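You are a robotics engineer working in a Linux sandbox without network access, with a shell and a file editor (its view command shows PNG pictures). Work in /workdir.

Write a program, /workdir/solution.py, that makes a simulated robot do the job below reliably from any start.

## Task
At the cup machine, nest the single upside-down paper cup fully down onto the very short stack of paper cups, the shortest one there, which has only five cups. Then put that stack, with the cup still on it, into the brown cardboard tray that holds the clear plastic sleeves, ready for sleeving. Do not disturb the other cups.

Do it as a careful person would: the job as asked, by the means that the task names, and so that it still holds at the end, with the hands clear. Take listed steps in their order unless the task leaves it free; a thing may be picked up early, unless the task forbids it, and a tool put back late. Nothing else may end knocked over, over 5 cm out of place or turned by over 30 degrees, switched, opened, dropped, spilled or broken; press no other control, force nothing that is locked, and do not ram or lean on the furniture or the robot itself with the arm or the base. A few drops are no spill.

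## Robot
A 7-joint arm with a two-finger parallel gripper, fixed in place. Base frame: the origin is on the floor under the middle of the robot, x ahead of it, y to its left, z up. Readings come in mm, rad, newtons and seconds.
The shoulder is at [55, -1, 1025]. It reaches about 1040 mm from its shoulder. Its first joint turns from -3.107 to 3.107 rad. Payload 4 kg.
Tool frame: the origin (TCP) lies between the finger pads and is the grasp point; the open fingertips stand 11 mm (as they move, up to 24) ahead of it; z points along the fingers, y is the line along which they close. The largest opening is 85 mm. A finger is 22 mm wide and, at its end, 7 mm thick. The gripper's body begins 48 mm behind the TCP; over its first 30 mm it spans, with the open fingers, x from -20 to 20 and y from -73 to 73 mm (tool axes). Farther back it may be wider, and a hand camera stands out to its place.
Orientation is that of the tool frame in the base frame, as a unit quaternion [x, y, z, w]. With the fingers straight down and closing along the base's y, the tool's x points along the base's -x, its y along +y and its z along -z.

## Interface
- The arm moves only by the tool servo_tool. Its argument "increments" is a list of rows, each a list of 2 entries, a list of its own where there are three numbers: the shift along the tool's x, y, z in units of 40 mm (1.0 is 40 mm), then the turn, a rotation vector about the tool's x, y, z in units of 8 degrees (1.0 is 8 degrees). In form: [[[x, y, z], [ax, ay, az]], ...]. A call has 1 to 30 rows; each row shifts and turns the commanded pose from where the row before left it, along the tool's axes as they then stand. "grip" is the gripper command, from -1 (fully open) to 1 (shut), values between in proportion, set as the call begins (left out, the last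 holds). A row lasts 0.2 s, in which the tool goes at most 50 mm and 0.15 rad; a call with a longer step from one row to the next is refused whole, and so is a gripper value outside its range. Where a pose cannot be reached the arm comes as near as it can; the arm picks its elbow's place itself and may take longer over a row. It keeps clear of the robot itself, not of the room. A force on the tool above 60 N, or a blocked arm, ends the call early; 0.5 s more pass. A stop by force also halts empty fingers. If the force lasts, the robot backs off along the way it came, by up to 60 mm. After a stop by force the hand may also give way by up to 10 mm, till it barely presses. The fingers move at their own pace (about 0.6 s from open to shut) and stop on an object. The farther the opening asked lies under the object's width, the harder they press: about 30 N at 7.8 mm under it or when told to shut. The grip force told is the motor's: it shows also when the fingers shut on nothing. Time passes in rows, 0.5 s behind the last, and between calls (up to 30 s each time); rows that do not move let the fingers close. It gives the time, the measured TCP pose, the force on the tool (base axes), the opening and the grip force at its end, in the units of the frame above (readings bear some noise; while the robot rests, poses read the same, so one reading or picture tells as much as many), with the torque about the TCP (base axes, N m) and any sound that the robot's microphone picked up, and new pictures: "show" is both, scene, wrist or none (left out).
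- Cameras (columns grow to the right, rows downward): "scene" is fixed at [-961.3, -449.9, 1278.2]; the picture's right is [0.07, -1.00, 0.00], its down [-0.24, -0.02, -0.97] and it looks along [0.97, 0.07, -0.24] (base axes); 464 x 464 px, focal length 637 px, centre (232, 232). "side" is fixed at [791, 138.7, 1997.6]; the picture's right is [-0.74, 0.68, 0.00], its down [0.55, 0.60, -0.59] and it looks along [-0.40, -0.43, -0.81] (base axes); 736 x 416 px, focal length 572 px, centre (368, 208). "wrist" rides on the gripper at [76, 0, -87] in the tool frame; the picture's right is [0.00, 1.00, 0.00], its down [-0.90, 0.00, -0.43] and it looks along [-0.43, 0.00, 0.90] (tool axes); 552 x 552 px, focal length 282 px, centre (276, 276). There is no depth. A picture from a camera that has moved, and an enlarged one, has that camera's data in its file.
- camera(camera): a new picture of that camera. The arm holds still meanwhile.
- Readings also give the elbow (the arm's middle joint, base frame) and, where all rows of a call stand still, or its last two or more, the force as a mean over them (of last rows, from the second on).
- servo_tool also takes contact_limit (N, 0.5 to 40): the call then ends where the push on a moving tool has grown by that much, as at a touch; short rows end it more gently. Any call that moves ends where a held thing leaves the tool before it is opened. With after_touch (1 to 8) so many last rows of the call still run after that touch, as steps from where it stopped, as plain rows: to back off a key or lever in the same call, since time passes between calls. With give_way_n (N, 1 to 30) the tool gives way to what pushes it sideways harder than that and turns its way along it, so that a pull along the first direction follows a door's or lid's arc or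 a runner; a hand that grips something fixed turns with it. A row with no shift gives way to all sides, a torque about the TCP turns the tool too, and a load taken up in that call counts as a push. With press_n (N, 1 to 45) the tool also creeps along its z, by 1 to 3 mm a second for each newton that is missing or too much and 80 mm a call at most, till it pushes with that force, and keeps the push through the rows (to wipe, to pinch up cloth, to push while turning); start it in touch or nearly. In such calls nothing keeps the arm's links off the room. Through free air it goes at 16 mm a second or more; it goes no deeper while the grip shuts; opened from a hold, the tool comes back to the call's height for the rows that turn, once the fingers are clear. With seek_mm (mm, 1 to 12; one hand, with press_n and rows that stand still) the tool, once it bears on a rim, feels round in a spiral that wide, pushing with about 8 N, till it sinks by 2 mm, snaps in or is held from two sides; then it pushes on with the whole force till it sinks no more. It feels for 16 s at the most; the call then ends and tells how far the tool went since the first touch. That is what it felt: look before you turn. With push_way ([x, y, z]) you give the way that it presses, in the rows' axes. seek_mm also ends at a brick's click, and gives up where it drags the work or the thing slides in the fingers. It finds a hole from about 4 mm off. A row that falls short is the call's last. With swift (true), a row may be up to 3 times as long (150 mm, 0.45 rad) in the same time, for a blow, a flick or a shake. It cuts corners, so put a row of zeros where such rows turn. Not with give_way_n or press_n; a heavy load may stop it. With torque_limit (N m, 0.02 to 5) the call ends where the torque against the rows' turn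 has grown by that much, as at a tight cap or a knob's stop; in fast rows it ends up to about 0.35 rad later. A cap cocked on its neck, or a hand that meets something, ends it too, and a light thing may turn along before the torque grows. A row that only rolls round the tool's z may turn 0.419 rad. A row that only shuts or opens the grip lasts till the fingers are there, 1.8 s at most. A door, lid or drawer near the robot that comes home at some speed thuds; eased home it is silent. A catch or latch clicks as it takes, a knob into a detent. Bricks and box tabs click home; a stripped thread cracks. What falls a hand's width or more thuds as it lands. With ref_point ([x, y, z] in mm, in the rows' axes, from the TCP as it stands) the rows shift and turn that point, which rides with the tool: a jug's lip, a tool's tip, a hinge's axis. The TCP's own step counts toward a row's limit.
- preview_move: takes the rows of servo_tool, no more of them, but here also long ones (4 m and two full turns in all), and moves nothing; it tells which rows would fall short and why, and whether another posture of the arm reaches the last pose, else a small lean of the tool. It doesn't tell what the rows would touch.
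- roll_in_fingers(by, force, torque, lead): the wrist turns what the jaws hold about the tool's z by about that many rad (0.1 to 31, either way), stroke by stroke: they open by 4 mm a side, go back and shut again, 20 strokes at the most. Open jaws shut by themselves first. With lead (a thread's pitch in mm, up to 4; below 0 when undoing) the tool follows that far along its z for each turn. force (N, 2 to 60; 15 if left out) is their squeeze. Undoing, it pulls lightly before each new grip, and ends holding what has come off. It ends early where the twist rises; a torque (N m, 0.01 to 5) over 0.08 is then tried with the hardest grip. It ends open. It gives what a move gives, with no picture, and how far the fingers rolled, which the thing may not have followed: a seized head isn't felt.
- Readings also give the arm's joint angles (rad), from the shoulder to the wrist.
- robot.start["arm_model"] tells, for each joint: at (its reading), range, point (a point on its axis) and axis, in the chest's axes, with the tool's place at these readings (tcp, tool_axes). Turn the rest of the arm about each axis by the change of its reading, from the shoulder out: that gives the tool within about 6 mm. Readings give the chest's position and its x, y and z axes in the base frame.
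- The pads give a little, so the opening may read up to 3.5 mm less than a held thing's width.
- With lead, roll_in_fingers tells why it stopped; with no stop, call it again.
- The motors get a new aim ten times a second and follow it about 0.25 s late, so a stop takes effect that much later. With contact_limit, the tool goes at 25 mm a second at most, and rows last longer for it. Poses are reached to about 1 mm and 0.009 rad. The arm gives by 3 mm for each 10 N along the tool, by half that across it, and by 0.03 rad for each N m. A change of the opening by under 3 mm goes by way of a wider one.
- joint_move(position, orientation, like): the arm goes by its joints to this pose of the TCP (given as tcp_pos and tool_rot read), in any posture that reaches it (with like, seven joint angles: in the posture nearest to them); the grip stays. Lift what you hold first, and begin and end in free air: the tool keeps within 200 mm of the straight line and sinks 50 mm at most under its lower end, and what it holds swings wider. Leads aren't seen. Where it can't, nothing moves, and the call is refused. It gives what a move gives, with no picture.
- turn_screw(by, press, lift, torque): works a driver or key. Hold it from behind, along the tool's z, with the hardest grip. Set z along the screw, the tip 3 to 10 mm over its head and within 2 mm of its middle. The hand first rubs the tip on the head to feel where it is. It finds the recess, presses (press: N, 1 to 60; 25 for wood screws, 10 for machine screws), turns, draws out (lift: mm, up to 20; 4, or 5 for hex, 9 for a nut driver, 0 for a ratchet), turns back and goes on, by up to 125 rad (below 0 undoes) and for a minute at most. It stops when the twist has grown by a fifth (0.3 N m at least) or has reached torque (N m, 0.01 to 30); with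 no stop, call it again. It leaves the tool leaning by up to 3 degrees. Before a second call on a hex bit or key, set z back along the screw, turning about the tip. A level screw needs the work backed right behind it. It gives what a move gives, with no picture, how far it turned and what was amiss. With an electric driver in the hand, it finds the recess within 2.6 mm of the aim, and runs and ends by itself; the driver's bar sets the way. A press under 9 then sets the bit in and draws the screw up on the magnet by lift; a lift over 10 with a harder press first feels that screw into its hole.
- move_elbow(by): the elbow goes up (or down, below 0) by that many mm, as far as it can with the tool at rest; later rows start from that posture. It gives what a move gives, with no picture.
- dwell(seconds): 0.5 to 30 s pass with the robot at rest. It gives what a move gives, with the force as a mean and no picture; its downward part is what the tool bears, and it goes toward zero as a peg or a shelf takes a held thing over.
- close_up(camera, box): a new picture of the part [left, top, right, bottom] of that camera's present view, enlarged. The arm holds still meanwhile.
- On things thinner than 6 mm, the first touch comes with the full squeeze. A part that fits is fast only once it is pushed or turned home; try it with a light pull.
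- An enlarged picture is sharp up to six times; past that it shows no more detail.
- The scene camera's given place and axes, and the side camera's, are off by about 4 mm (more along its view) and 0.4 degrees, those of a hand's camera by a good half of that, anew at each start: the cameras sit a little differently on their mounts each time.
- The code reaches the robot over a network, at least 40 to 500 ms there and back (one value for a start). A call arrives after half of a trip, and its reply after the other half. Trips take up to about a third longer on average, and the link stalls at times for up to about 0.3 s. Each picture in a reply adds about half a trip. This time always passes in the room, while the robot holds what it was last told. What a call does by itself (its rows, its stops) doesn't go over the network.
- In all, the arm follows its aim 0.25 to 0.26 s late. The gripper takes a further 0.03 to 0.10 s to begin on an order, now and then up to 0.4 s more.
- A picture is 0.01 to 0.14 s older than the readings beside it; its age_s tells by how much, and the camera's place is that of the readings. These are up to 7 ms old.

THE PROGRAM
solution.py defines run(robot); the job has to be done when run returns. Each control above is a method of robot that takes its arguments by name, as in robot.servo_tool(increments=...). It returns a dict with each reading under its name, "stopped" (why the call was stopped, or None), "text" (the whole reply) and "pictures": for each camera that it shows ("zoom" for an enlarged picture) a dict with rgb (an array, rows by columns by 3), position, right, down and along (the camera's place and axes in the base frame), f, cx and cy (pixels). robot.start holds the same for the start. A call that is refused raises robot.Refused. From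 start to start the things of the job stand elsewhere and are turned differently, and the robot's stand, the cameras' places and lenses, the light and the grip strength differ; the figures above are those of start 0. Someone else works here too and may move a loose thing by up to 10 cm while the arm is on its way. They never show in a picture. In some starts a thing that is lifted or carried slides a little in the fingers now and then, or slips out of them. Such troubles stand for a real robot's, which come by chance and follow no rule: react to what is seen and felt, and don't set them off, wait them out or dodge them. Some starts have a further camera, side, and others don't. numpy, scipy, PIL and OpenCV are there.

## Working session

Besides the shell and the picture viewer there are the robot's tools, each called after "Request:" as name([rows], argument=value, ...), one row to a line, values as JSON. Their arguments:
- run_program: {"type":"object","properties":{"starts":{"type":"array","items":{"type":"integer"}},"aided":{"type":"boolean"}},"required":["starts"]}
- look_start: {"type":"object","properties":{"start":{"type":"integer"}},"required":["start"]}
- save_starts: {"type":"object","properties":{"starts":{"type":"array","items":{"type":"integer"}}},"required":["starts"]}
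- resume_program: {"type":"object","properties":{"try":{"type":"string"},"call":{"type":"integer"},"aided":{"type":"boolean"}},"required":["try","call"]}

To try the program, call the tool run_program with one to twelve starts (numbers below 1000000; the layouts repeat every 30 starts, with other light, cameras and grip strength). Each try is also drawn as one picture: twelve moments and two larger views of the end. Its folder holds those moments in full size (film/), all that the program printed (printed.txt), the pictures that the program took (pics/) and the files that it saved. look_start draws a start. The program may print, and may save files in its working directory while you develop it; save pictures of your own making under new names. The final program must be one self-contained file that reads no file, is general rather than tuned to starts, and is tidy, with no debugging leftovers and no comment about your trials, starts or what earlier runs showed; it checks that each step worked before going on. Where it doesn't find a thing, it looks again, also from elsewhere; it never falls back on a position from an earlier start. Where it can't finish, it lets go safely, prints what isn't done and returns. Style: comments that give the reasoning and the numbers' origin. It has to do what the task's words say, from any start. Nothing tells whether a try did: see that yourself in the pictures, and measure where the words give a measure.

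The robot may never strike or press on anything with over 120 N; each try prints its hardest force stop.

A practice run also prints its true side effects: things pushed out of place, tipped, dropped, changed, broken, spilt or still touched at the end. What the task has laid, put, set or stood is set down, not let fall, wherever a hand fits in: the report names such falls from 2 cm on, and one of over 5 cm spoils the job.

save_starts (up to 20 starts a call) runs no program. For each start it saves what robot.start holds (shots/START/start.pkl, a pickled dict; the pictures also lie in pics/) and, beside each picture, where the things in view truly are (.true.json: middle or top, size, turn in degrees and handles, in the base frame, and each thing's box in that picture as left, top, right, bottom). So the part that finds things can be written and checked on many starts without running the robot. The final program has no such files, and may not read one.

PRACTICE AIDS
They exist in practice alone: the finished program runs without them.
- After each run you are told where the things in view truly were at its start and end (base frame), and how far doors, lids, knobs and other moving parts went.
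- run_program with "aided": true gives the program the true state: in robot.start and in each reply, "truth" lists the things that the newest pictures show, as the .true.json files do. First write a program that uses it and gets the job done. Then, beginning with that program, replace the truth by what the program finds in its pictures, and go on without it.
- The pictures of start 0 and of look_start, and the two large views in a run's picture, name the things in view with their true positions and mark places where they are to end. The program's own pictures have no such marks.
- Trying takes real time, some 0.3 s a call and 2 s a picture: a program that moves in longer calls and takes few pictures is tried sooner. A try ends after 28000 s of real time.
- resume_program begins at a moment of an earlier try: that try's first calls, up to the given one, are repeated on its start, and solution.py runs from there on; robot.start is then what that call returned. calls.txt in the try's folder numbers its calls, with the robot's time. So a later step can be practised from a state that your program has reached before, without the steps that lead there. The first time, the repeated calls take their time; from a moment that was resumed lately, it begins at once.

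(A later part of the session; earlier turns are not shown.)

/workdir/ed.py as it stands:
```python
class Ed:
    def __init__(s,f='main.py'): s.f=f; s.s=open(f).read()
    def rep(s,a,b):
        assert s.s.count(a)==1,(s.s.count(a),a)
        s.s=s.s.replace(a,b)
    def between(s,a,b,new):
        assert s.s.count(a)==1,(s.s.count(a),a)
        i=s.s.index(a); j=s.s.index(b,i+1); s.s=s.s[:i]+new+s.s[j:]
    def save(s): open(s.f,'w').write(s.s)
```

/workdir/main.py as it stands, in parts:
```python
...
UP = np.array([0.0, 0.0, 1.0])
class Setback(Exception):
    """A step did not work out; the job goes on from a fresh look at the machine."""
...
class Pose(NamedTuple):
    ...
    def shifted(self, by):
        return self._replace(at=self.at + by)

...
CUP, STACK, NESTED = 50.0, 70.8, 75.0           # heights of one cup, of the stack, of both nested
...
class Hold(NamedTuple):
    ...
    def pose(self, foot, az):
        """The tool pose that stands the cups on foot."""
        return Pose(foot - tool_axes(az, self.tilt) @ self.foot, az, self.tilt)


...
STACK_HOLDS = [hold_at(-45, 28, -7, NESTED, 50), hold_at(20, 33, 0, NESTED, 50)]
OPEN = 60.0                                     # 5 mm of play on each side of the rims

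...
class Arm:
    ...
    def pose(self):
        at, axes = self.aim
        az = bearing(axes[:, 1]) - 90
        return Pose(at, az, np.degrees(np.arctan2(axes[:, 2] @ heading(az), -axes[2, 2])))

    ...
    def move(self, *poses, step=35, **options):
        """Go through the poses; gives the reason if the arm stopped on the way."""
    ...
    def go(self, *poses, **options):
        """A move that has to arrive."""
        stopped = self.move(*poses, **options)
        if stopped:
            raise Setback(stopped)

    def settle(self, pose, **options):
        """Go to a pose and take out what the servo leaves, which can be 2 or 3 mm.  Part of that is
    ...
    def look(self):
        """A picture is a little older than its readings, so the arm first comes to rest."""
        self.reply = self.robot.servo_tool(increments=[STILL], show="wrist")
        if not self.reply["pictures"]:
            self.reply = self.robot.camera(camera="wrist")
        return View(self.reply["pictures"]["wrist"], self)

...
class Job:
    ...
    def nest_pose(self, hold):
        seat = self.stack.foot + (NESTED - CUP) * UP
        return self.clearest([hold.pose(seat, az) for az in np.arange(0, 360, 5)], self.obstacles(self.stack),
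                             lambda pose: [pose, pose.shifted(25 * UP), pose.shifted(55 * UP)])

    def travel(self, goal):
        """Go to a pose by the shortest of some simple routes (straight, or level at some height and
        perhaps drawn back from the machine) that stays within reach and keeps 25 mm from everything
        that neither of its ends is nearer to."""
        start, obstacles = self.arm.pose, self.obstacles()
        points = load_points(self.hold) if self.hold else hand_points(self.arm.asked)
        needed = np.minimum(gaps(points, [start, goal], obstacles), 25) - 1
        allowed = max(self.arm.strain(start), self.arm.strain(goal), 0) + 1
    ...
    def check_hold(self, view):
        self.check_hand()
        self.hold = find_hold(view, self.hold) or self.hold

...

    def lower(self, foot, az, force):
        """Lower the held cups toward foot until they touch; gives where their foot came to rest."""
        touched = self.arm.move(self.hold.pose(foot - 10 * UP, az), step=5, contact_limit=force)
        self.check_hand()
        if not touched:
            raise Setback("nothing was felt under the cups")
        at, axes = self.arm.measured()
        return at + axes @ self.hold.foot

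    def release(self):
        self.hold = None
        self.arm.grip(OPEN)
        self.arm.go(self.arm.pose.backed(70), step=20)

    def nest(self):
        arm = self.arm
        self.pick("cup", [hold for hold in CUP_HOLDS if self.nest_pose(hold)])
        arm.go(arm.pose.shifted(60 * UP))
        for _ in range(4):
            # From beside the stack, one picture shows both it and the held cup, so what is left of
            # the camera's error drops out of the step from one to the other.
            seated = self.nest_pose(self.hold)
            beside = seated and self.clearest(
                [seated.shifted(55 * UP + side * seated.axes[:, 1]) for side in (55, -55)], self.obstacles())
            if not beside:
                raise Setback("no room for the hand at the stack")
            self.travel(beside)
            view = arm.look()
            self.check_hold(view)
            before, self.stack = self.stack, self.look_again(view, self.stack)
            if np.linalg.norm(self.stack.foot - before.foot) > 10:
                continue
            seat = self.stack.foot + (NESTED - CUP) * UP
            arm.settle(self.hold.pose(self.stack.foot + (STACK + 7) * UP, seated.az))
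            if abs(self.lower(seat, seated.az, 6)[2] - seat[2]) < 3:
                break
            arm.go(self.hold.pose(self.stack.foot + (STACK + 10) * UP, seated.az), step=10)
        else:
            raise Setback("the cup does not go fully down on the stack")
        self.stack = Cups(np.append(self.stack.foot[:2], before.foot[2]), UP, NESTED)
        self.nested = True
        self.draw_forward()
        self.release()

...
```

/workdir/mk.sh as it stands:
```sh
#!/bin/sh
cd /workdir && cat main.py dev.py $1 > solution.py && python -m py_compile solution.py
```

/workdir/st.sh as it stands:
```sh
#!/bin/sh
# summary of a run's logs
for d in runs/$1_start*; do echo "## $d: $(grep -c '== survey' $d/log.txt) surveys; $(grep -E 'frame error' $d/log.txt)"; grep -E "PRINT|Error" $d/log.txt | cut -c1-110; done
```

Request:
run_program(starts=[52,36,31,33,35,38,39,40,41,42], aided=true)

```text
start 52: the program ran to its end; ended at 141 s after 67 calls; force stops 0; side effects: none; picture: runs/014_start52/film.png
truly, at the start (base frame, mm): paper cup stack middle [554.0, -438.0, 970.0], turned -108.0 degrees; cardboard tray middle [129.0, -683.0, 784.0], turned -135.0 degrees; top cup middle [709.0, -158.0, 947.0], turned 85.0 degrees; paper cup stack middle [710.0, -158.0, 895.0], turned 85.0 degrees; top cup middle [752.0, -40.0, 956.0], turned -106.0 degrees; top cup middle [576.0, 110.0, 876.0], turned 66.0 degrees; top cup middle [359.0, -385.0, 872.0], turned 61.0 degrees; top cup middle [658.0, 43.0, 876.0], turned -160.0 degrees; top cup middle [502.0, -290.0, 775.0], turned -135.0 degrees; paper cup stack middle [752.0, -40.0, 903.0], turned -106.0 degrees; top cup middle [502.0, 177.0, 876.0], turned -135.0 degrees; paper cup stack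 middle [361.0, -384.0, 821.0], turned 61.0 degrees; counted cup stack middle [576.0, 110.0, 823.0], turned 66.0 degrees; counted cup stack middle [658.0, 43.0, 823.0], turned -160.0 degrees; top cup middle [323.0, -424.0, 876.0], turned -105.0 degrees; paper cup stack middle [710.0, -158.0, 809.0], turned 85.0 degrees
truly, at the end (base frame, mm): paper cup stack middle [128.0, -697.0, 797.0], turned -98.0 degrees; cardboard tray middle [128.0, -683.0, 784.0], turned -135.0 degrees; cup shell stack middle [275.0, -781.0, 1180.0], turned -135.0 degrees; top cup middle [306.0, -672.0, 968.0], turned 119.0 degrees; top cup middle [242.0, -554.0, 859.0], turned 174.0 degrees; top cup middle [259.0, -505.0, 859.0], turned 134.0 degrees; paper cup stack middle [306.0, -672.0, 916.0], turned 119.0 degrees; top cup middle [354.0, -694.0, 989.0], turned 88.0 degrees; top cup middle [336.0, -543.0, 918.0], turned -80.0 degrees; top cup middle [128.0, -697.0, 812.0], turned 55.0 degrees; paper cup stack middle [241.0, -554.0, 815.0], turned 174.0 degrees; paper cup stack middle [354.0, -694.0, 937.0], turned 88.0 degrees; paper cup stack middle [247.0, -647.0, 821.0], turned -57.0 degrees; paper cup stack middle [269.0, -600.0, 819.0], turned 55.0 degrees; paper cup stack middle [259.0, -505.0, 815.0], turned 134.0 degrees; top cup middle [336.0, -481.0, 880.0], turned -135.0 degrees
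truly, parts that move: deck stop button slides from 0 (shut) to 3 (open) mm: -0 at the start, -0 to -0 on the way, -0 at the end; deck start button slides from 0 (shut) to 3 (open) mm: -0 at the start, -0 to -0 on the way, -0 at the end
Done: the cup is nested on the short stack, and the stack stands in the tray.

start 36: the program ran to its end; ended at 153 s after 68 calls; force stops 0; side effects: none; picture: runs/014_start36/film.png
truly, at the start (base frame, mm): paper cup stack middle [589.0, -395.0, 970.0], turned 27.0 degrees; cardboard tray middle [164.0, -648.0, 784.0], turned -135.0 degrees; top cup middle [359.0, -389.0, 876.0], turned -105.0 degrees; top cup middle [395.0, -349.0, 872.0], turned 61.0 degrees; top cup middle [371.0, -446.0, 880.0], turned -135.0 degrees; top cup middle [371.0, -507.0, 918.0], turned -80.0 degrees; top cup middle [295.0, -470.0, 859.0], turned 134.0 degrees; top cup middle [434.0, -524.0, 939.0], turned 15.0 degrees; paper cup stack middle [360.0, -388.0, 823.0], turned -105.0 degrees; paper cup stack middle [397.0, -349.0, 821.0], turned 61.0 degrees; top cup middle [414.0, -476.0, 880.0], turned 135.0 degrees; top cup middle [481.0, -546.0, 977.0], turned -168.0 degrees; top cup middle [277.0, -518.0, 859.0], turned 174.0 degrees; paper cup stack middle [371.0, -508.0, 865.0], turned -80.0 degrees; paper cup stack middle [373.0, -445.0, 825.0], turned -135.0 degrees; paper cup stack middle [295.0, -470.0, 815.0], turned 134.0 degrees
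truly, at the end (base frame, mm): paper cup stack middle [164.0, -664.0, 797.0], turned 35.0 degrees; cardboard tray middle [164.0, -648.0, 784.0], turned -135.0 degrees; cup shell stack middle [311.0, -746.0, 1180.0], turned -135.0 degrees; top cup middle [342.0, -637.0, 968.0], turned 119.0 degrees; heater switch middle [-32.0, -746.0, 1395.0], turned to 0.0 degrees (shut 0.0, open 60.0); top cup middle [277.0, -518.0, 859.0], turned 174.0 degrees; paper cup stack middle [342.0, -637.0, 916.0], turned 119.0 degrees; top cup middle [295.0, -470.0, 859.0], turned 134.0 degrees; top cup middle [389.0, -659.0, 989.0], turned 88.0 degrees; top cup middle [371.0, -507.0, 918.0], turned -80.0 degrees; top cup middle [164.0, -663.0, 812.0], turned 53.0 degrees; paper cup stack middle [276.0, -518.0, 815.0], turned 174.0 degrees; paper cup stack middle [389.0, -659.0, 937.0], turned 88.0 degrees; paper cup stack middle [282.0, -611.0, 821.0], turned -57.0 degrees; paper cup stack middle [304.0, -564.0, 819.0], turned 55.0 degrees; paper cup stack middle [295.0, -470.0, 815.0], turned 134.0 degrees
truly, parts that move: deck start button slides from 0 (shut) to 3 (open) mm: -0 at the start, -0 to -0 on the way, -0 at the end; deck stop button slides from 0 (shut) to 3 (open) mm: -0 at the start, -0 to -0 on the way, -0 at the end; main switch turns from 0 (shut) to 90 (open) degrees: 90 at the start, 90 to 90 on the way, 90 at the end; heater switch turns from 0 (shut) to 60 (open) degrees: 0 at the start, 0 to 0 on the way, 0 at the end; green start button slides from 0 (shut) to 4 (open) mm: -0 at the start, -0 to -0 on the way, -0 at the end; red stop button slides from 0 (shut) to 4 (open) mm: -0 at the start, -0 to -0 on the way, -0 at the end; speed dial turns from 0 (shut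) to 180 (open) degrees: 90 at the start, 90 to 90 on the way, 90 at the end
Done: the cup is nested on the short stack, and the stack stands in the tray.

start 31: the program ran to its end; ended at 142 s after 71 calls; force stops 0; side effects: none; picture: runs/014_start31/film.png
truly, at the start (base frame, mm): paper cup stack middle [517.0, -394.0, 970.0], turned 27.0 degrees; cardboard tray middle [93.0, -648.0, 784.0], turned -135.0 degrees; top cup middle [288.0, -389.0, 876.0], turned -105.0 degrees; top cup middle [301.0, -507.0, 918.0], turned -80.0 degrees; top cup middle [224.0, -470.0, 859.0], turned 134.0 degrees; top cup middle [301.0, -446.0, 880.0], turned -135.0 degrees; top cup middle [324.0, -349.0, 872.0], turned 61.0 degrees; top cup middle [206.0, -518.0, 859.0], turned 174.0 degrees; top cup middle [363.0, -524.0, 939.0], turned 15.0 degrees; paper cup stack middle [289.0, -388.0, 823.0], turned -105.0 degrees; top cup middle [343.0, -476.0, 880.0], turned 135.0 degrees; paper cup stack middle [301.0, -508.0, 865.0], turned -80.0 degrees; paper cup stack middle [224.0, -470.0, 815.0], turned 134.0 degrees; top cup middle [271.0, -637.0, 968.0], turned 119.0 degrees; paper cup stack middle [302.0, -445.0, 825.0], turned -135.0 degrees; paper cup stack middle [326.0, -349.0, 821.0], turned 61.0 degrees
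truly, at the end (base frame, mm): paper cup stack middle [95.0, -664.0, 797.0], turned 35.0 degrees; cardboard tray middle [93.0, -648.0, 784.0], turned -135.0 degrees; cup shell stack middle [240.0, -746.0, 1180.0], turned -135.0 degrees; top cup middle [271.0, -637.0, 968.0], turned 119.0 degrees; top cup middle [206.0, -518.0, 859.0], turned 174.0 degrees; top cup middle [224.0, -470.0, 859.0], turned 134.0 degrees; paper cup stack middle [271.0, -637.0, 916.0], turned 119.0 degrees; top cup middle [301.0, -507.0, 918.0], turned -80.0 degrees; top cup middle [318.0, -659.0, 989.0], turned 88.0 degrees; top cup middle [95.0, -665.0, 812.0], turned 42.0 degrees; paper cup stack middle [205.0, -518.0, 815.0], turned 174.0 degrees; paper cup stack middle [318.0, -659.0, 937.0], turned 88.0 degrees; paper cup stack middle [211.0, -611.0, 821.0], turned -57.0 degrees; paper cup stack middle [224.0, -470.0, 815.0], turned 134.0 degrees; top cup middle [301.0, -446.0, 880.0], turned -135.0 degrees; paper cup stack middle [233.0, -564.0, 819.0], turned 55.0 degrees
truly, parts that move: deck stop button slides from 0 (shut) to 3 (open) mm: -0 at the start, -0 to -0 on the way, -0 at the end; deck start button slides from 0 (shut) to 3 (open) mm: -0 at the start, -0 to -0 on the way, -0 at the end
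Done: the cup is nested on the short stack, and the stack stands in the tray.

start 33: the program ran to its end; ended at 138 s after 64 calls; force stops 0; side effects: none; picture: runs/014_start33/film.png
truly, at the start (base frame, mm): paper cup stack middle [660.0, 138.0, 970.0], turned -66.0 degrees; cardboard tray middle [524.0, -342.0, 784.0], turned -90.0 degrees; top cup middle [512.0, -171.0, 859.0], turned -141.0 degrees; top cup middle [491.0, -124.0, 859.0], turned 179.0 degrees; top cup middle [571.0, -96.0, 918.0], turned -35.0 degrees; top cup middle [642.0, -209.0, 968.0], turned 164.0 degrees; top cup middle [478.0, -22.0, 876.0], turned -60.0 degrees; paper cup stack middle [512.0, -172.0, 815.0], turned -141.0 degrees; paper cup stack middle [490.0, -124.0, 815.0], turned 179.0 degrees; top cup middle [528.0, -53.0, 880.0], turned -90.0 degrees; cup shell stack middle [697.0, -308.0, 1180.0], turned -90.0 degrees; paper cup stack middle [642.0, -209.0, 916.0], turned 164.0 degrees; paper cup stack middle [572.0, -97.0, 865.0], turned -35.0 degrees; paper cup stack middle [564.0, -184.0, 819.0], turned 100.0 degrees
truly, at the end (base frame, mm): paper cup stack middle [537.0, -353.0, 797.0], turned -57.0 degrees; cardboard tray middle [524.0, -342.0, 784.0], turned -90.0 degrees; cup shell stack middle [697.0, -308.0, 1180.0], turned -90.0 degrees; top cup middle [642.0, -209.0, 968.0], turned 164.0 degrees; top cup middle [512.0, -171.0, 859.0], turned -141.0 degrees; top cup middle [491.0, -124.0, 859.0], turned 179.0 degrees; paper cup stack middle [642.0, -209.0, 916.0], turned 164.0 degrees; top cup middle [571.0, -96.0, 918.0], turned -35.0 degrees; top cup middle [691.0, -191.0, 989.0], turned 133.0 degrees; top cup middle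 [537.0, -353.0, 811.0], turned 109.0 degrees; paper cup stack middle [512.0, -172.0, 815.0], turned -141.0 degrees; paper cup stack middle [691.0, -191.0, 937.0], turned 133.0 degrees; paper cup stack middle [582.0, -233.0, 821.0], turned -12.0 degrees; paper cup stack middle [490.0, -124.0, 815.0], turned 179.0 degrees; top cup middle [528.0, -53.0, 880.0], turned -90.0 degrees; paper cup stack middle [564.0, -184.0, 819.0], turned 100.0 degrees
truly, parts that move: deck stop button slides from 0 (shut) to 3 (open) mm: -0 at the start, -0 to -0 on the way, -0 at the end; deck start button slides from 0 (shut) to 3 (open) mm: -0 at the start, -0 to -0 on the way, -0 at the end
Done: the cup is nested on the short stack, and the stack stands in the tray.

start 35: the program ran to its end; ended at 146 s after 68 calls; force stops 0; side effects: none; picture: runs/014_start35/film.png
truly, at the start (base frame, mm): paper cup stack middle [668.0, 70.0, 970.0], turned 72.0 degrees; cardboard tray middle [524.0, -392.0, 784.0], turned -90.0 degrees; top cup middle [571.0, -146.0, 918.0], turned -35.0 degrees; top cup middle [491.0, -174.0, 859.0], turned 179.0 degrees; top cup middle [478.0, -72.0, 876.0], turned -60.0 degrees; top cup middle [528.0, -103.0, 880.0], turned -90.0 degrees; top cup middle [512.0, -221.0, 859.0], turned -141.0 degrees; top cup middle [642.0, -259.0, 968.0], turned 164.0 degrees; top cup middle [627.0, -114.0, 939.0], turned 60.0 degrees; paper cup stack middle [572.0, -147.0, 865.0], turned -35.0 degrees; top cup middle [579.0, -94.0, 880.0], turned 180.0 degrees; top cup middle [476.0, -18.0, 872.0], turned 106.0 degrees; top cup middle [676.0, -96.0, 977.0], turned -123.0 degrees; top cup middle [691.0, -241.0, 989.0], turned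 133.0 degrees; paper cup stack middle [490.0, -174.0, 815.0], turned 179.0 degrees; paper cup stack middle [642.0, -259.0, 916.0], turned 164.0 degrees
truly, at the end (base frame, mm): paper cup stack middle [533.0, -402.0, 797.0], turned 82.0 degrees; cardboard tray middle [523.0, -392.0, 784.0], turned -90.0 degrees; main switch middle [454.0, -600.0, 1310.0], turned to 90.0 degrees (shut 0.0, open 90.0); cup shell stack middle [697.0, -358.0, 1180.0], turned -90.0 degrees; top cup middle [642.0, -259.0, 968.0], turned 164.0 degrees; top cup middle [512.0, -221.0, 859.0], turned -141.0 degrees; top cup middle [491.0, -174.0, 859.0], turned 179.0 degrees; paper cup stack middle [642.0, -259.0, 916.0], turned 164.0 degrees; top cup middle [691.0, -241.0, 989.0], turned 133.0 degrees; top cup middle [571.0, -146.0, 918.0], turned -35.0 degrees; top cup middle [533.0, -402.0, 812.0], turned 103.0 degrees; paper cup stack middle [512.0, -222.0, 815.0], turned -141.0 degrees; paper cup stack middle [691.0, -241.0, 937.0], turned 133.0 degrees; paper cup stack middle [582.0, -283.0, 821.0], turned -12.0 degrees; paper cup stack middle [564.0, -234.0, 819.0], turned 100.0 degrees; paper cup stack middle [490.0, -174.0, 815.0], turned 179.0 degrees
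truly, parts that move: deck start button slides from 0 (shut) to 3 (open) mm: -0 at the start, -0 to -0 on the way, -0 at the end; deck stop button slides from 0 (shut) to 3 (open) mm: -0 at the start, -0 to -0 on the way, -0 at the end; main switch turns from 0 (shut) to 90 (open) degrees: 90 at the start, 90 to 90 on the way, 90 at the end
Done: the cup is nested on the short stack, and the stack stands in the tray.

start 38: the program ran to its end; ended at 280 s after 140 calls; force stops 0; side effects: none; picture: runs/014_start38/film.png
truly, at the start (base frame, mm): paper cup stack middle [524.0, -401.0, 970.0], turned -141.0 degrees; cardboard tray middle [93.0, -648.0, 784.0], turned -135.0 degrees; top cup middle [288.0, -389.0, 876.0], turned -105.0 degrees; top cup middle [301.0, -507.0, 918.0], turned -80.0 degrees; top cup middle [301.0, -446.0, 880.0], turned -135.0 degrees; top cup middle [324.0, -349.0, 872.0], turned 61.0 degrees; top cup middle [224.0, -470.0, 859.0], turned 134.0 degrees; top cup middle [363.0, -524.0, 939.0], turned 15.0 degrees; top cup middle [206.0, -518.0, 859.0], turned 174.0 degrees; top cup middle [343.0, -476.0, 880.0], turned 135.0 degrees; paper cup stack middle [289.0, -388.0, 823.0], turned -105.0 degrees; paper cup stack middle [301.0, -508.0, 865.0], turned -80.0 degrees; top cup middle [271.0, -637.0, 968.0], turned 119.0 degrees; top cup middle [410.0, -546.0, 977.0], turned -168.0 degrees; paper cup stack middle [224.0, -470.0, 815.0], turned 134.0 degrees; paper cup stack middle [326.0, -349.0, 821.0], turned 61.0 degrees
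truly, at the end (base frame, mm): paper cup stack middle [511.0, -240.0, 785.0], turned -167.0 degrees; cardboard tray middle [93.0, -648.0, 784.0], turned -135.0 degrees; main switch middle [-103.0, -745.0, 1310.0], turned to 90.0 degrees (shut 0.0, open 90.0); cup shell stack middle [240.0, -746.0, 1180.0], turned -135.0 degrees; top cup middle [271.0, -637.0, 968.0], turned 119.0 degrees; top cup middle [206.0, -518.0, 859.0], turned 174.0 degrees; green start button middle [-151.0, -799.0, 1310.0], slid to -0.0 (shut 0.0, open 4.0); top cup middle [224.0, -470.0, 859.0], turned 134.0 degrees; paper cup stack middle [271.0, -637.0, 916.0], turned 119.0 degrees; top cup middle [318.0, -659.0, 989.0], turned 88.0 degrees; top cup middle [301.0, -507.0, 918.0], turned -80.0 degrees; paper cup stack middle [205.0, -518.0, 815.0], turned 174.0 degrees; paper cup stack middle [318.0, -659.0, 937.0], turned 88.0 degrees; paper cup stack middle [211.0, -611.0, 821.0], turned -57.0 degrees; paper cup stack middle [224.0, -470.0, 815.0], turned 134.0 degrees; paper cup stack middle [233.0, -564.0, 819.0], turned 55.0 degrees
truly, parts that move: deck stop button slides from 0 (shut) to 3 (open) mm: -0 at the start, -0 to -0 on the way, -0 at the end; deck start button slides from 0 (shut) to 3 (open) mm: -0 at the start, -0 to -0 on the way, -0 at the end; main switch turns from 0 (shut) to 90 (open) degrees: 90 at the start, 90 to 90 on the way, 90 at the end; green start button slides from 0 (shut) to 4 (open) mm: -0 at the start, -0 to -0 on the way, -0 at the end
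Setback: the cups are no longer where they were
Setback: the single cup is not to be seen
Setback: the single cup is not to be seen
Setback: the single cup is not to be seen
Setback: the single cup is not to be seen
Setback: the single cup is not to be seen
Setback: the single cup is not to be seen
Setback: the single cup is not to be seen
Not done: the cup is not nested (too many setbacks).

start 39: the program ran to its end; ended at 156 s after 66 calls; force stops 0; side effects: none; picture: runs/014_start39/film.png
truly, at the start (base frame, mm): paper cup stack middle [492.0, -393.0, 970.0], turned -136.0 degrees; cardboard tray middle [58.0, -612.0, 784.0], turned -135.0 degrees; main switch middle [-139.0, -710.0, 1310.0], turned to 90.0 degrees (shut 0.0, open 90.0); top cup middle [171.0, -483.0, 859.0], turned 174.0 degrees; top cup middle [189.0, -434.0, 859.0], turned 134.0 degrees; heater switch middle [-138.0, -710.0, 1395.0], turned to 0.0 degrees (shut 0.0, open 60.0); top cup middle [265.0, -472.0, 918.0], turned -80.0 degrees; top cup middle [236.0, -601.0, 968.0], turned 119.0 degrees; top cup middle [252.0, -353.0, 876.0], turned -105.0 degrees; paper cup stack middle [170.0, -483.0, 815.0], turned 174.0 degrees; paper cup stack middle [189.0, -434.0, 815.0], turned 134.0 degrees; top cup middle [265.0, -410.0, 880.0], turned -135.0 degrees; cup shell stack middle [204.0, -711.0, 1180.0], turned -135.0 degrees
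truly, at the end (base frame, mm): paper cup stack middle [60.0, -631.0, 797.0], turned -125.0 degrees; cardboard tray middle [58.0, -612.0, 784.0], turned -135.0 degrees; main switch middle [-139.0, -710.0, 1310.0], turned to 90.0 degrees (shut 0.0, open 90.0); cup shell stack middle [204.0, -711.0, 1180.0], turned -135.0 degrees; top cup middle [236.0, -601.0, 968.0], turned 119.0 degrees; heater switch middle [-138.0, -710.0, 1395.0], turned to 0.0 degrees (shut 0.0, open 60.0); top cup middle [171.0, -483.0, 859.0], turned 174.0 degrees; top cup middle [189.0, -434.0, 859.0], turned 134.0 degrees; paper cup stack middle [236.0, -601.0, 916.0], turned 119.0 degrees; top cup middle [283.0, -623.0, 989.0], turned 88.0 degrees; top cup middle [265.0, -472.0, 918.0], turned -80.0 degrees; top cup middle [60.0, -631.0, 812.0], turned 61.0 degrees; paper cup stack middle [170.0, -483.0, 815.0], turned 174.0 degrees; paper cup stack middle [283.0, -623.0, 937.0], turned 88.0 degrees; paper cup stack middle [176.0, -576.0, 821.0], turned -57.0 degrees; paper cup stack middle [189.0, -434.0, 815.0], turned 134.0 degrees
truly, parts that move: main switch turns from 0 (shut) to 90 (open) degrees: 90 at the start, 90 to 90 on the way, 90 at the end; heater switch turns from 0 (shut) to 60 (open) degrees: 0 at the start, 0 to 0 on the way, 0 at the end; deck stop button slides from 0 (shut) to 3 (open) mm: -0 at the start, -0 to -0 on the way, -0 at the end; deck start button slides from 0 (shut) to 3 (open) mm: -0 at the start, -0 to -0 on the way, -0 at the end; speed dial turns from 0 (shut) to 180 (open) degrees: 90 at the start, 90 to 90 on the way, 90 at the end
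Done: the cup is nested on the short stack, and the stack stands in the tray.

start 40: the program ran to its end; ended at 308 s after 140 calls; force stops 0; side effects: none; picture: runs/014_start40/film.png
truly, at the start (base frame, mm): paper cup stack middle [660.0, 81.0, 970.0], turned -162.0 degrees; cardboard tray middle [524.0, -392.0, 784.0], turned -90.0 degrees; top cup middle [563.0, 390.0, 947.0], turned 130.0 degrees; top cup middle [476.0, -18.0, 872.0], turned 106.0 degrees; top cup middle [478.0, -72.0, 876.0], turned -60.0 degrees; paper cup stack middle [563.0, 390.0, 895.0], turned 130.0 degrees; top cup middle [510.0, 503.0, 956.0], turned -61.0 degrees
truly, at the end (base frame, mm): paper cup stack middle [530.0, 255.0, 785.0], turned 63.0 degrees; cardboard tray middle [524.0, -392.0, 784.0], turned -90.0 degrees; main switch middle [454.0, -600.0, 1310.0], turned to 90.0 degrees (shut 0.0, open 90.0); cup shell stack middle [697.0, -358.0, 1180.0], turned -90.0 degrees; top cup middle [642.0, -259.0, 968.0], turned 164.0 degrees; heater switch middle [454.0, -600.0, 1395.0], turned to 0.0 degrees (shut 0.0, open 60.0); top cup middle [512.0, -221.0, 859.0], turned -141.0 degrees; paper cup stack middle [642.0, -259.0, 916.0], turned 164.0 degrees; top cup middle [491.0, -174.0, 859.0], turned 179.0 degrees; top cup middle [691.0, -241.0, 989.0], turned 133.0 degrees; top cup middle [571.0, -146.0, 918.0], turned -35.0 degrees; paper cup stack middle [512.0, -222.0, 815.0], turned -141.0 degrees; paper cup stack middle [691.0, -241.0, 937.0], turned 133.0 degrees; red stop button middle [458.0, -718.0, 1310.0], slid to -0.0 (shut 0.0, open 4.0); paper cup stack middle [582.0, -283.0, 821.0], turned -12.0 degrees; top cup middle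 [528.0, -103.0, 880.0], turned -90.0 degrees
truly, parts that move: deck start button slides from 0 (shut) to 3 (open) mm: -0 at the start, -0 to -0 on the way, -0 at the end; deck stop button slides from 0 (shut) to 3 (open) mm: -0 at the start, -0 to -0 on the way, -0 at the end; main switch turns from 0 (shut) to 90 (open) degrees: 90 at the start, 90 to 90 on the way, 90 at the end; heater switch turns from 0 (shut) to 60 (open) degrees: 0 at the start, 0 to 0 on the way, 0 at the end; red stop button slides from 0 (shut) to 4 (open) mm: -0 at the start, -0 to -0 on the way, -0 at the end
Setback: the cups are no longer where they were
Setback: the single cup is not to be seen
Setback: the single cup is not to be seen
Setback: the single cup is not to be seen
Setback: the single cup is not to be seen
Setback: the single cup is not to be seen
Setback: the single cup is not to be seen
Setback: the single cup is not to be seen
Not done: the cup is not nested (too many setbacks).

start 41: the program ran to its end; ended at 147 s after 65 calls; force stops 0; side effects: none; picture: runs/014_start41/film.png
truly, at the start (base frame, mm): paper cup stack middle [623.0, 80.0, 970.0], turned 127.0 degrees; cardboard tray middle [474.0, -392.0, 784.0], turned -90.0 degrees; top cup middle [428.0, -72.0, 876.0], turned -60.0 degrees; top cup middle [521.0, -146.0, 918.0], turned -35.0 degrees; top cup middle [426.0, -18.0, 872.0], turned 106.0 degrees; top cup middle [478.0, -103.0, 880.0], turned -90.0 degrees; top cup middle [577.0, -114.0, 939.0], turned 60.0 degrees; top cup middle [626.0, -96.0, 977.0], turned -123.0 degrees; top cup middle [529.0, -94.0, 880.0], turned 180.0 degrees; top cup middle [441.0, -174.0, 859.0], turned 179.0 degrees; paper cup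 stack middle [522.0, -147.0, 865.0], turned -35.0 degrees; top cup middle [665.0, -129.0, 993.0], turned 137.0 degrees; paper cup stack middle [429.0, -70.0, 823.0], turned -60.0 degrees; top cup middle [592.0, -259.0, 968.0], turned 164.0 degrees; paper cup stack middle [577.0, -115.0, 886.0], turned 60.0 degrees; paper cup stack middle [626.0, -96.0, 924.0], turned -123.0 degrees
truly, at the end (base frame, mm): paper cup stack middle [488.0, -404.0, 797.0], turned 137.0 degrees; cardboard tray middle [474.0, -392.0, 784.0], turned -90.0 degrees; main switch middle [404.0, -600.0, 1310.0], turned to 90.0 degrees (shut 0.0, open 90.0); cup shell stack middle [647.0, -358.0, 1180.0], turned -90.0 degrees; top cup middle [592.0, -259.0, 968.0], turned 164.0 degrees; top cup middle [462.0, -221.0, 859.0], turned -141.0 degrees; green start button middle [408.0, -672.0, 1310.0], slid to -0.0 (shut 0.0, open 4.0); top cup middle [441.0, -174.0, 859.0], turned 179.0 degrees; paper cup stack middle [592.0, -259.0, 916.0], turned 164.0 degrees; top cup middle [521.0, -146.0, 918.0], turned -35.0 degrees; top cup middle [641.0, -241.0, 989.0], turned 133.0 degrees; top cup middle [487.0, -405.0, 811.0], turned 114.0 degrees; paper cup stack middle [462.0, -222.0, 815.0], turned -141.0 degrees; paper cup stack middle [641.0, -241.0, 937.0], turned 133.0 degrees; paper cup stack middle [532.0, -283.0, 821.0], turned -12.0 degrees; red stop button middle [408.0, -718.0, 1310.0], slid to -0.0 (shut 0.0, open 4.0)
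truly, parts that move: deck start button slides from 0 (shut) to 3 (open) mm: -0 at the start, -0 to -0 on the way, -0 at the end; deck stop button slides from 0 (shut) to 3 (open) mm: -0 at the start, -0 to -0 on the way, -0 at the end; main switch turns from 0 (shut) to 90 (open) degrees: 90 at the start, 90 to 90 on the way, 90 at the end; green start button slides from 0 (shut) to 4 (open) mm: -0 at the start, -0 to -0 on the way, -0 at the end; red stop button slides from 0 (shut) to 4 (open) mm: -0 at the start, -0 to -0 on the way, -0 at the end
Done: the cup is nested on the short stack, and the stack stands in the tray.

start 42: the program ran to its end; ended at 136 s after 67 calls; force stops 0; side effects: none; picture: runs/014_start42/film.png
truly, at the start (base frame, mm): paper cup stack middle [529.0, -424.0, 970.0], turned 96.0 degrees; cardboard tray middle [93.0, -648.0, 784.0], turned -135.0 degrees; top cup middle [324.0, -349.0, 872.0], turned 61.0 degrees; top cup middle [288.0, -389.0, 876.0], turned -105.0 degrees; top cup middle [301.0, -446.0, 880.0], turned -135.0 degrees; paper cup stack middle [326.0, -349.0, 821.0], turned 61.0 degrees; paper cup stack middle [289.0, -388.0, 823.0], turned -105.0 degrees; top cup middle [301.0, -507.0, 918.0], turned -80.0 degrees; top cup middle [343.0, -476.0, 880.0], turned 135.0 degrees; top cup middle [363.0, -524.0, 939.0], turned 15.0 degrees; top cup middle [224.0, -470.0, 859.0], turned 134.0 degrees; paper cup stack middle [302.0, -445.0, 825.0], turned -135.0 degrees; top cup middle [410.0, -546.0, 977.0], turned -168.0 degrees; paper cup stack middle [301.0, -508.0, 865.0], turned -80.0 degrees; paper cup stack middle [363.0, -525.0, 886.0], turned 15.0 degrees; paper cup stack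 middle [224.0, -470.0, 815.0], turned 134.0 degrees
truly, at the end (base frame, mm): paper cup stack middle [90.0, -661.0, 797.0], turned 106.0 degrees; cardboard tray middle [93.0, -648.0, 784.0], turned -135.0 degrees; cup shell stack middle [240.0, -746.0, 1180.0], turned -135.0 degrees; top cup middle [271.0, -637.0, 968.0], turned 119.0 degrees; top cup middle [206.0, -518.0, 859.0], turned 174.0 degrees; top cup middle [224.0, -470.0, 859.0], turned 134.0 degrees; paper cup stack middle [271.0, -637.0, 916.0], turned 119.0 degrees; top cup middle [301.0, -507.0, 918.0], turned -80.0 degrees; top cup middle [318.0, -659.0, 989.0], turned 88.0 degrees; top cup middle [90.0, -660.0, 812.0], turned 60.0 degrees; paper cup stack middle [205.0, -518.0, 815.0], turned 174.0 degrees; paper cup stack middle [318.0, -659.0, 937.0], turned 88.0 degrees; paper cup stack middle [211.0, -611.0, 821.0], turned -57.0 degrees; paper cup stack middle [224.0, -470.0, 815.0], turned 134.0 degrees; paper cup stack middle [233.0, -564.0, 819.0], turned 55.0 degrees; top cup middle [301.0, -446.0, 880.0], turned -135.0 degrees
truly, parts that move: deck stop button slides from 0 (shut) to 3 (open) mm: -0 at the start, -0 to -0 on the way, -0 at the end; deck start button slides from 0 (shut) to 3 (open) mm: -0 at the start, -0 to -0 on the way, -0 at the end
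Done: the cup is nested on the short stack, and the stack stands in the tray.
```

```bash
cd /workdir && for s in 38 40; do echo "#### $s"; sed -n '/== nest/,/not to be seen/p' runs/014_start$s/log.txt | cut -c1-150 | head -52; done; grep -h "frame error" runs/014*/log.txt
```

```text
#### 38
== nest
== pick cup (Hold([13.0 0.0 35.7],20,50.00,45.50),Hold([-20.6 0.0 32.3],-40,50.00,45.50))
   grip [-210.1 -370.3 1166.9] az180 t-30 op 59.8 0.1 T 52.9  
   move [-104.4 179.1 855.0] az260 t20 op 59.8 0.1 T 59.6  
   look [-104.3 179.1 855.4] az260 t20 op 59.8 0.0 T 60.5  #10 | st [33.1 92.4 970.0] t0 | cup [-111.1 156.1 775.0] t0
    fit_outline ([-109.6 157.1 751.6],0.81) 0.0s
   move [-106.1 170.1 830.7] az260 t20 op 59.8 0.1 T 61.8  
   move [-107.3 171.9 830.1] az260 t20 op 59.8 0.0 T 62.7  
   move [-110.5 155.5 787.7] az260 t20 op 59.8 0.1 T 65.2  
   move [-109.2 156.5 787.8] az260 t20 op 59.8 0.0 T 66.0  
   grip [-109.3 156.4 787.6] az260 t20 op 45.1 19.4 T 67.3  
   grip [-109.3 156.4 787.7] az260 t20 op 45.1 33.1 T 68.4  
   move [-108.0 156.6 847.9] az260 t20 op 45.1 32.5 T 69.5  
   move [-18.3 97.7 1054.2] az85 t20 op 45.1 32.9 T 79.2  
   look [-18.6 97.7 1054.3] az85 t20 op 45.1 33.0 T 80.0  #11 | st [33.1 92.4 970.0] t0 | cup [-19.9 97.4 1042.0] t1
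    fit_outline ([12.3 1.2 33.9 19.1],0.73) 0.3s
    fit_outline ([33.4 92.8 936.5],0.74) 0.0s
   move [35.2 95.0 1049.9] az85 t19 op 45.1 32.6 T 81.8  
   move [34.7 93.3 1051.5] az85 t19 op 45.1 33.1 T 82.7  
== lower [33.4 92.8 961.5] _ 6
   move [34.1 93.6 1002.6] az85 t19 op 44.5 29.9 T 85.8 stopped in row 12: the force on the tool changed by as much as was ask 
   move [35.4 92.8 1051.6] az85 t19 op 44.5 29.9 T 87.7  
   move [-18.9 98.0 1051.7] az85 t19 op 44.5 30.0 T 90.0  
   look [-18.8 98.0 1051.8] az85 t19 op 44.5 29.8 T 90.8  #12 | st [-20.6 96.7 1020.0] t2 | cup [-19.9 97.4 1035.0] t2
    fit_outline ([13.9 1.0 38.0 21.1],0.68) 0.2s
    fit_outline ([39.8 82.8 933.7],0.10) 0.0s
    fit_outline ([110.7 110.5 936.5],0.33) 0.3s
PRINT Setback: the cups are no longer where they were
== free_hand
   move [-18.8 98.0 1051.8] az85 t19 op 44.5 29.9 T 92.4  
   move [-21.3 97.7 1072.0] az85 t19 op 44.5 30.2 T 93.2  
== set_aside
   move [-88.8 197.4 819.8] az60 t21 op 44.5 29.8 T 98.1  
   look [-88.6 197.5 820.2] az60 t21 op 44.5 29.4 T 99.0  #13 | st [-89.9 197.1 788.0] t1 | cup [-89.9 197.1 803.0] t1
    fit_outline ([13.3 1.3 38.8 20.8],0.70) 0.2s
== lower [-89.8 200.9 749.5] _ 3
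   move [-88.1 197.8 817.6] az60 t21 op 44.5 29.9 T 100.5 stopped in row 2: the force on the tool changed by as much as was aske 
   grip [-89.3 198.1 817.8] az60 t21 op 60.4 0.1 T 101.8  
   move [-101.2 176.0 882.1] az60 t21 op 60.4 0.0 T 105.3  
== survey [-30.0 25.0 0.0]
   grip [-101.1 176.2 882.0] az60 t21 op 85.3 0.0 T 106.6  
   move [-194.7 356.7 1165.6] az180 t-30 op 85.3 0.1 T 111.3  
   look [-194.7 356.9 1165.5] az180 t-30 op 85.3 0.1 T 112.2  #14 | st [-89.9 197.1 785.0] t0 | cup [-89.9 197.1 800.0] t0
   move [-153.9 156.3 1167.0] az180 t-30 op 85.3 0.0 T 114.4  
   look [-153.9 156.5 1166.9] az180 t-30 op 85.3 0.3 T 115.3  #15 | st [-89.9 197.1 785.0] t0 | cup [-89.9 197.1 800.0] t0
   move [-235.0 -35.8 1168.1] az180 t-30 op 85.3 0.0 T 117.5  
   look [-234.7 -35.3 1167.9] az180 t-30 op 85.3 0.0 T 118.4  #16 | st [-89.9 197.1 785.0] t0
   move [-174.6 -194.4 1167.2] az180 t-30 op 85.3 0.0 T 120.6  
   look [-174.6 -194.0 1167.3] az180 t-30 op 85.3 0.0 T 121.4  #17 | st [-89.9 197.1 785.0] t0
   move [-246.1 -343.4 1167.6] az180 t-30 op 85.3 0.1 T 123.7  
   look [-245.9 -343.2 1167.8] az180 t-30 op 85.3 0.1 T 124.6  #18 | st [-89.9 197.1 785.0] t0
    find_tray ([-95.2 -394.9 0.5],0.64) 0.6s
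#### 40
== nest
== pick cup (Hold([13.0 0.0 35.7],20,50.00,45.50),Hold([-20.6 0.0 32.3],-40,50.00,45.50))
   grip [-210.8 -371.1 1165.7] az180 t-30 op 60.3 0.0 T 55.9  
   move [-106.8 182.7 854.4] az260 t20 op 60.3 0.0 T 62.8  
   look [-106.6 182.7 854.8] az260 t20 op 60.3 0.1 T 63.8  #9 | st [39.0 86.0 970.0] t0 | cup [-111.0 155.0 775.0] t0
    fit_outline ([-110.6 157.7 750.9],0.82) 0.0s
   move [-108.5 175.2 830.4] az260 t20 op 60.3 0.0 T 65.2  
   move [-107.6 173.5 830.5] az260 t20 op 60.3 0.0 T 66.2  
   move [-111.2 159.4 787.9] az260 t20 op 60.3 0.1 T 68.7  
   move [-110.5 157.4 789.2] az260 t20 op 60.3 0.1 T 69.7  
   grip [-110.1 157.7 789.2] az260 t20 op 45.0 18.6 T 71.1  
   grip [-110.1 157.7 789.2] az260 t20 op 45.0 37.5 T 72.3  
   move [-110.2 156.8 847.1] az260 t20 op 45.0 37.8 T 73.6  
   move [-14.1 87.5 1054.3] az85 t20 op 43.9 33.1 T 83.5  
   look [-13.1 88.0 1054.3] az85 t20 op 43.9 33.1 T 84.6  #10 | st [39.0 86.0 970.0] t0 | cup [-14.0 89.0 1035.0] t2
    fit_outline ([12.8 0.8 41.4 16.8],0.67) 0.2s
    fit_outline ([39.1 87.2 935.4],0.75) 0.0s
   move [41.6 86.5 1056.0] az85 t17 op 43.5 31.5 T 86.4  
   move [41.3 87.8 1057.0] az85 t17 op 43.5 23.9 T 87.4  
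   move [40.6 87.6 1056.3] az85 t17 op 43.5 23.6 T 88.4  
== lower [39.1 87.2 960.4] _ 6
   move [39.7 86.9 1007.0] az85 t17 op 43.5 23.8 T 91.8 stopped in row 13: the force on the tool changed by as much as was ask 
   move [38.9 86.7 1059.5] az85 t17 op 43.5 23.3 T 93.8  
   move [-15.2 92.1 1059.1] az85 t17 op 43.5 23.7 T 96.1  
   look [-15.0 91.8 1059.2] az85 t17 op 43.5 23.1 T 97.1  #11 | st [-15.0 92.0 1023.0] t1 | cup [-15.0 92.0 1037.0] t1
    fit_outline ([10.8 0.9 44.2 11.8],0.64) 0.3s
    fit_outline ([39.9 73.7 928.0],0.19) 0.1s
    fit_outline ([115.1 110.2 937.3],0.36) 0.3s
PRINT Setback: the cups are no longer where they were
== free_hand
   move [-15.0 91.8 1059.3] az85 t17 op 43.5 23.8 T 98.9  
   move [-14.6 92.1 1079.8] az85 t17 op 43.5 23.5 T 100.0  
== set_aside
   move [-87.9 260.4 825.6] az310 t12 op 43.5 23.0 T 111.6  
   look [-88.0 260.3 825.3] az310 t12 op 43.5 23.7 T 112.6  #12 | st [-91.0 260.0 789.0] t6 | cup [-90.0 259.0 804.0] t6
    fit_outline ([12.9 0.1 44.0 18.0],0.71) 0.2s
== lower [-92.0 261.1 749.8] _ 3
   move [-88.6 260.4 823.6] az310 t12 op 43.5 23.7 T 114.3 stopped in row 2: the force on the tool changed by as much as was aske 
   grip [-89.1 259.7 824.0] az310 t12 op 60.6 0.1 T 115.7  
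   move [-100.2 269.2 893.6] az310 t12 op 60.6 0.1 T 119.4  
== survey [-30.0 25.0 0.0]
   grip [-100.1 269.2 893.4] az310 t12 op 84.9 0.0 T 120.9  
   move [-195.3 354.3 1166.3] az180 t-30 op 84.9 0.1 T 125.9  
   look [-195.1 354.3 1166.0] az180 t-30 op 84.9 0.0 T 126.9  #13 | st [-91.0 260.0 785.0] t0 | cup [-91.0 260.0 800.0] t0
   move [-153.0 151.7 1169.0] az180 t-30 op 84.9 0.1 T 129.3  
   look [-152.8 152.1 1168.8] az180 t-30 op 84.9 0.0 T 130.4  #14 | st [-91.0 260.0 785.0] t0 | cup [-91.0 260.0 800.0] t0
   move [-233.5 -37.2 1166.6] az180 t-30 op 84.9 0.0 T 132.7  
   look [-233.2 -36.8 1166.8] az180 t-30 op 84.9 0.1 T 133.7  #15 | st [-91.0 260.0 785.0] t0
   move [-174.5 -197.0 1167.2] az180 t-30 op 84.9 0.1 T 135.9  
   look [-174.5 -197.3 1167.2] az180 t-30 op 84.9 0.1 T 137.0  #16 | st [-91.0 260.0 785.0] t0
   move [-244.0 -346.2 1169.2] az180 t-30 op 84.9 0.0 T 139.3  
   look [-243.8 -345.8 1169.3] az180 t-30 op 84.9 0.0 T 140.2  #17 | st [-91.0 260.0 785.0] t0
frame error at stack [-0.7 -0.2 0.0] yaw 0.07
frame error at stack [-1.0 -0.7 0.0] yaw 0.06
frame error at stack [-0.6 -1.8 0.0] yaw 0.25
frame error at stack [0.3 0.0 0.0] yaw 0.51
frame error at stack [-1.2 -0.0 0.0] yaw 0.26
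frame error at stack [0.4 0.0 0.0] yaw 0.47
frame error at stack [-0.3 -0.8 0.0] yaw 0.39
frame error at stack [0.1 -2.4 0.0] yaw 0.22
frame error at stack [-0.5 -0.2 0.0] yaw 0.23
frame error at stack [-0.7 -0.9 0.0] yaw 0.46
```

View /workdir/runs/014_start38/film.png

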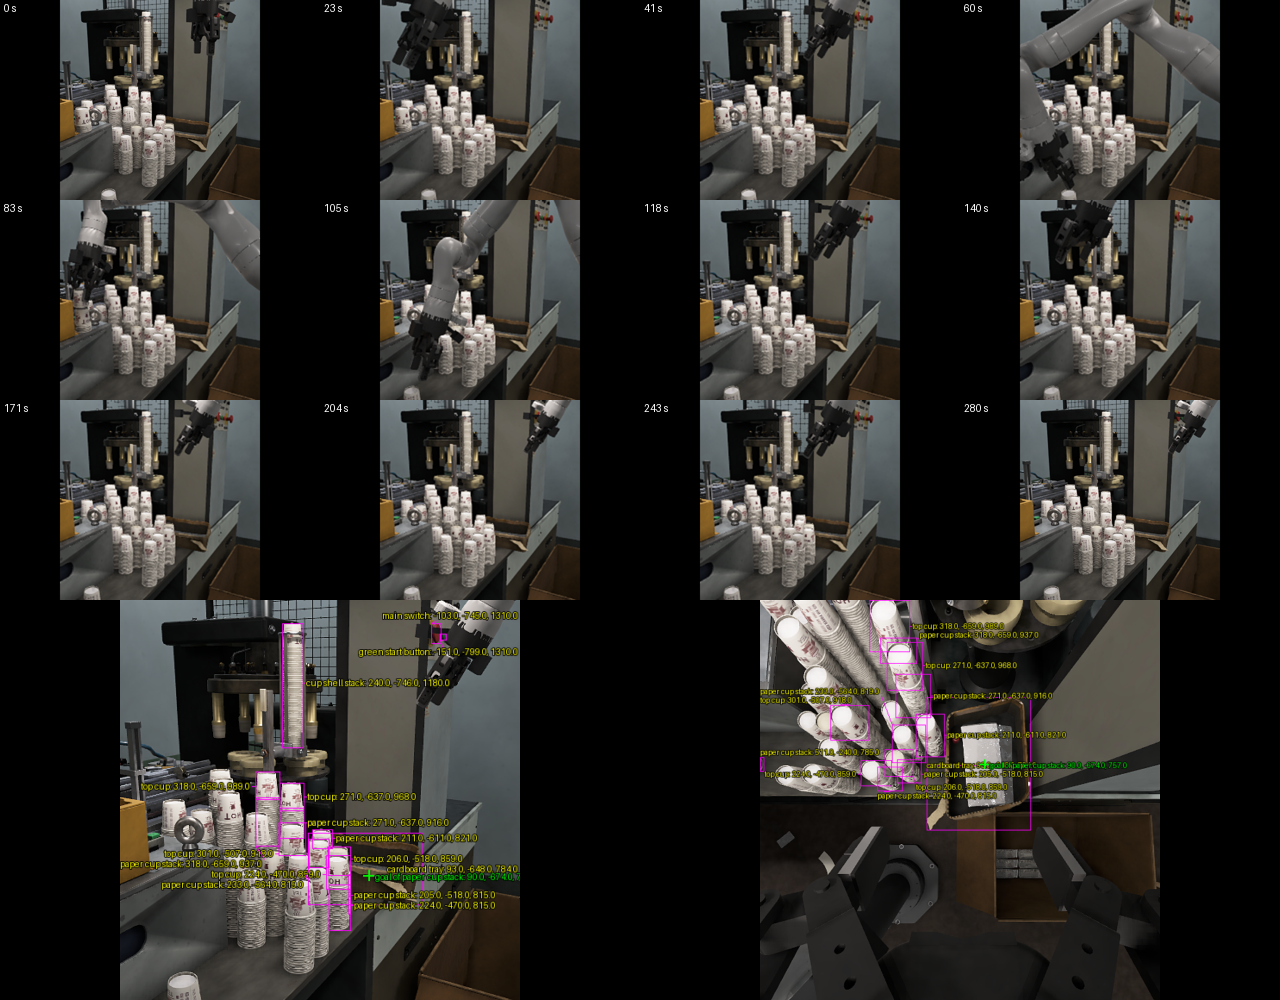

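```bash
cd /workdir
python - <<'E'
from ed import Ed
e=Ed()
e.between('    def lower(self, foot, az, force):','    def release(self):','''    def lower(self, foot, az, force):
        """Lower the held cups toward foot until they touch; gives where their foot came to rest.
        They may have slid in the fingers on the way, so that is taken from a new picture."""
        touched = self.arm.move(self.hold.pose(foot - 10 * UP, az), step=5, contact_limit=force)
        view = self.arm.look()
        self.check_hold(view)
        if not touched:
            raise Setback("nothing was felt under the cups")
        return view.tcp + view.tool @ self.hold.foot

''')
e.between('''            seat = self.stack.foot + (NESTED - CUP) * UP
            arm.settle''','''        else:
            raise Setback("the cup does not go fully''','''            seat = self.stack.foot + (NESTED - CUP) * UP
            arm.go(self.hold.pose(seat + HOVER * UP, seated.az), step=20)
            self.check_hold(arm.look())
            arm.settle(self.hold.pose(seat + HOVER * UP, seated.az))
            excess = self.lower(seat, seated.az, 6)[2] - seat[2]
            if 2.5 < excess < 10:               # more than the pictures' error: push once more, harder
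                excess = self.lower(seat, seated.az, 10)[2] - seat[2]
            if excess < 6:
                break
            arm.go(self.hold.pose(seat + HOVER * UP, seated.az), step=10)
''')
e.rep("pose.shifted(25 * UP), pose.shifted(55 * UP)])","pose.shifted(25 * UP), pose.shifted(HOVER * UP)])")
e.rep("seated.shifted(55 * UP + side","seated.shifted(HOVER * UP + side")
e.rep('''OPEN = 60.0 ''','''HOVER = 60.0                                    # above its seat, the cup clears the stack by 14 mm
OPEN = 60.0 ''')
e.save()
E
./mk.sh
```

```text
(no output)
```

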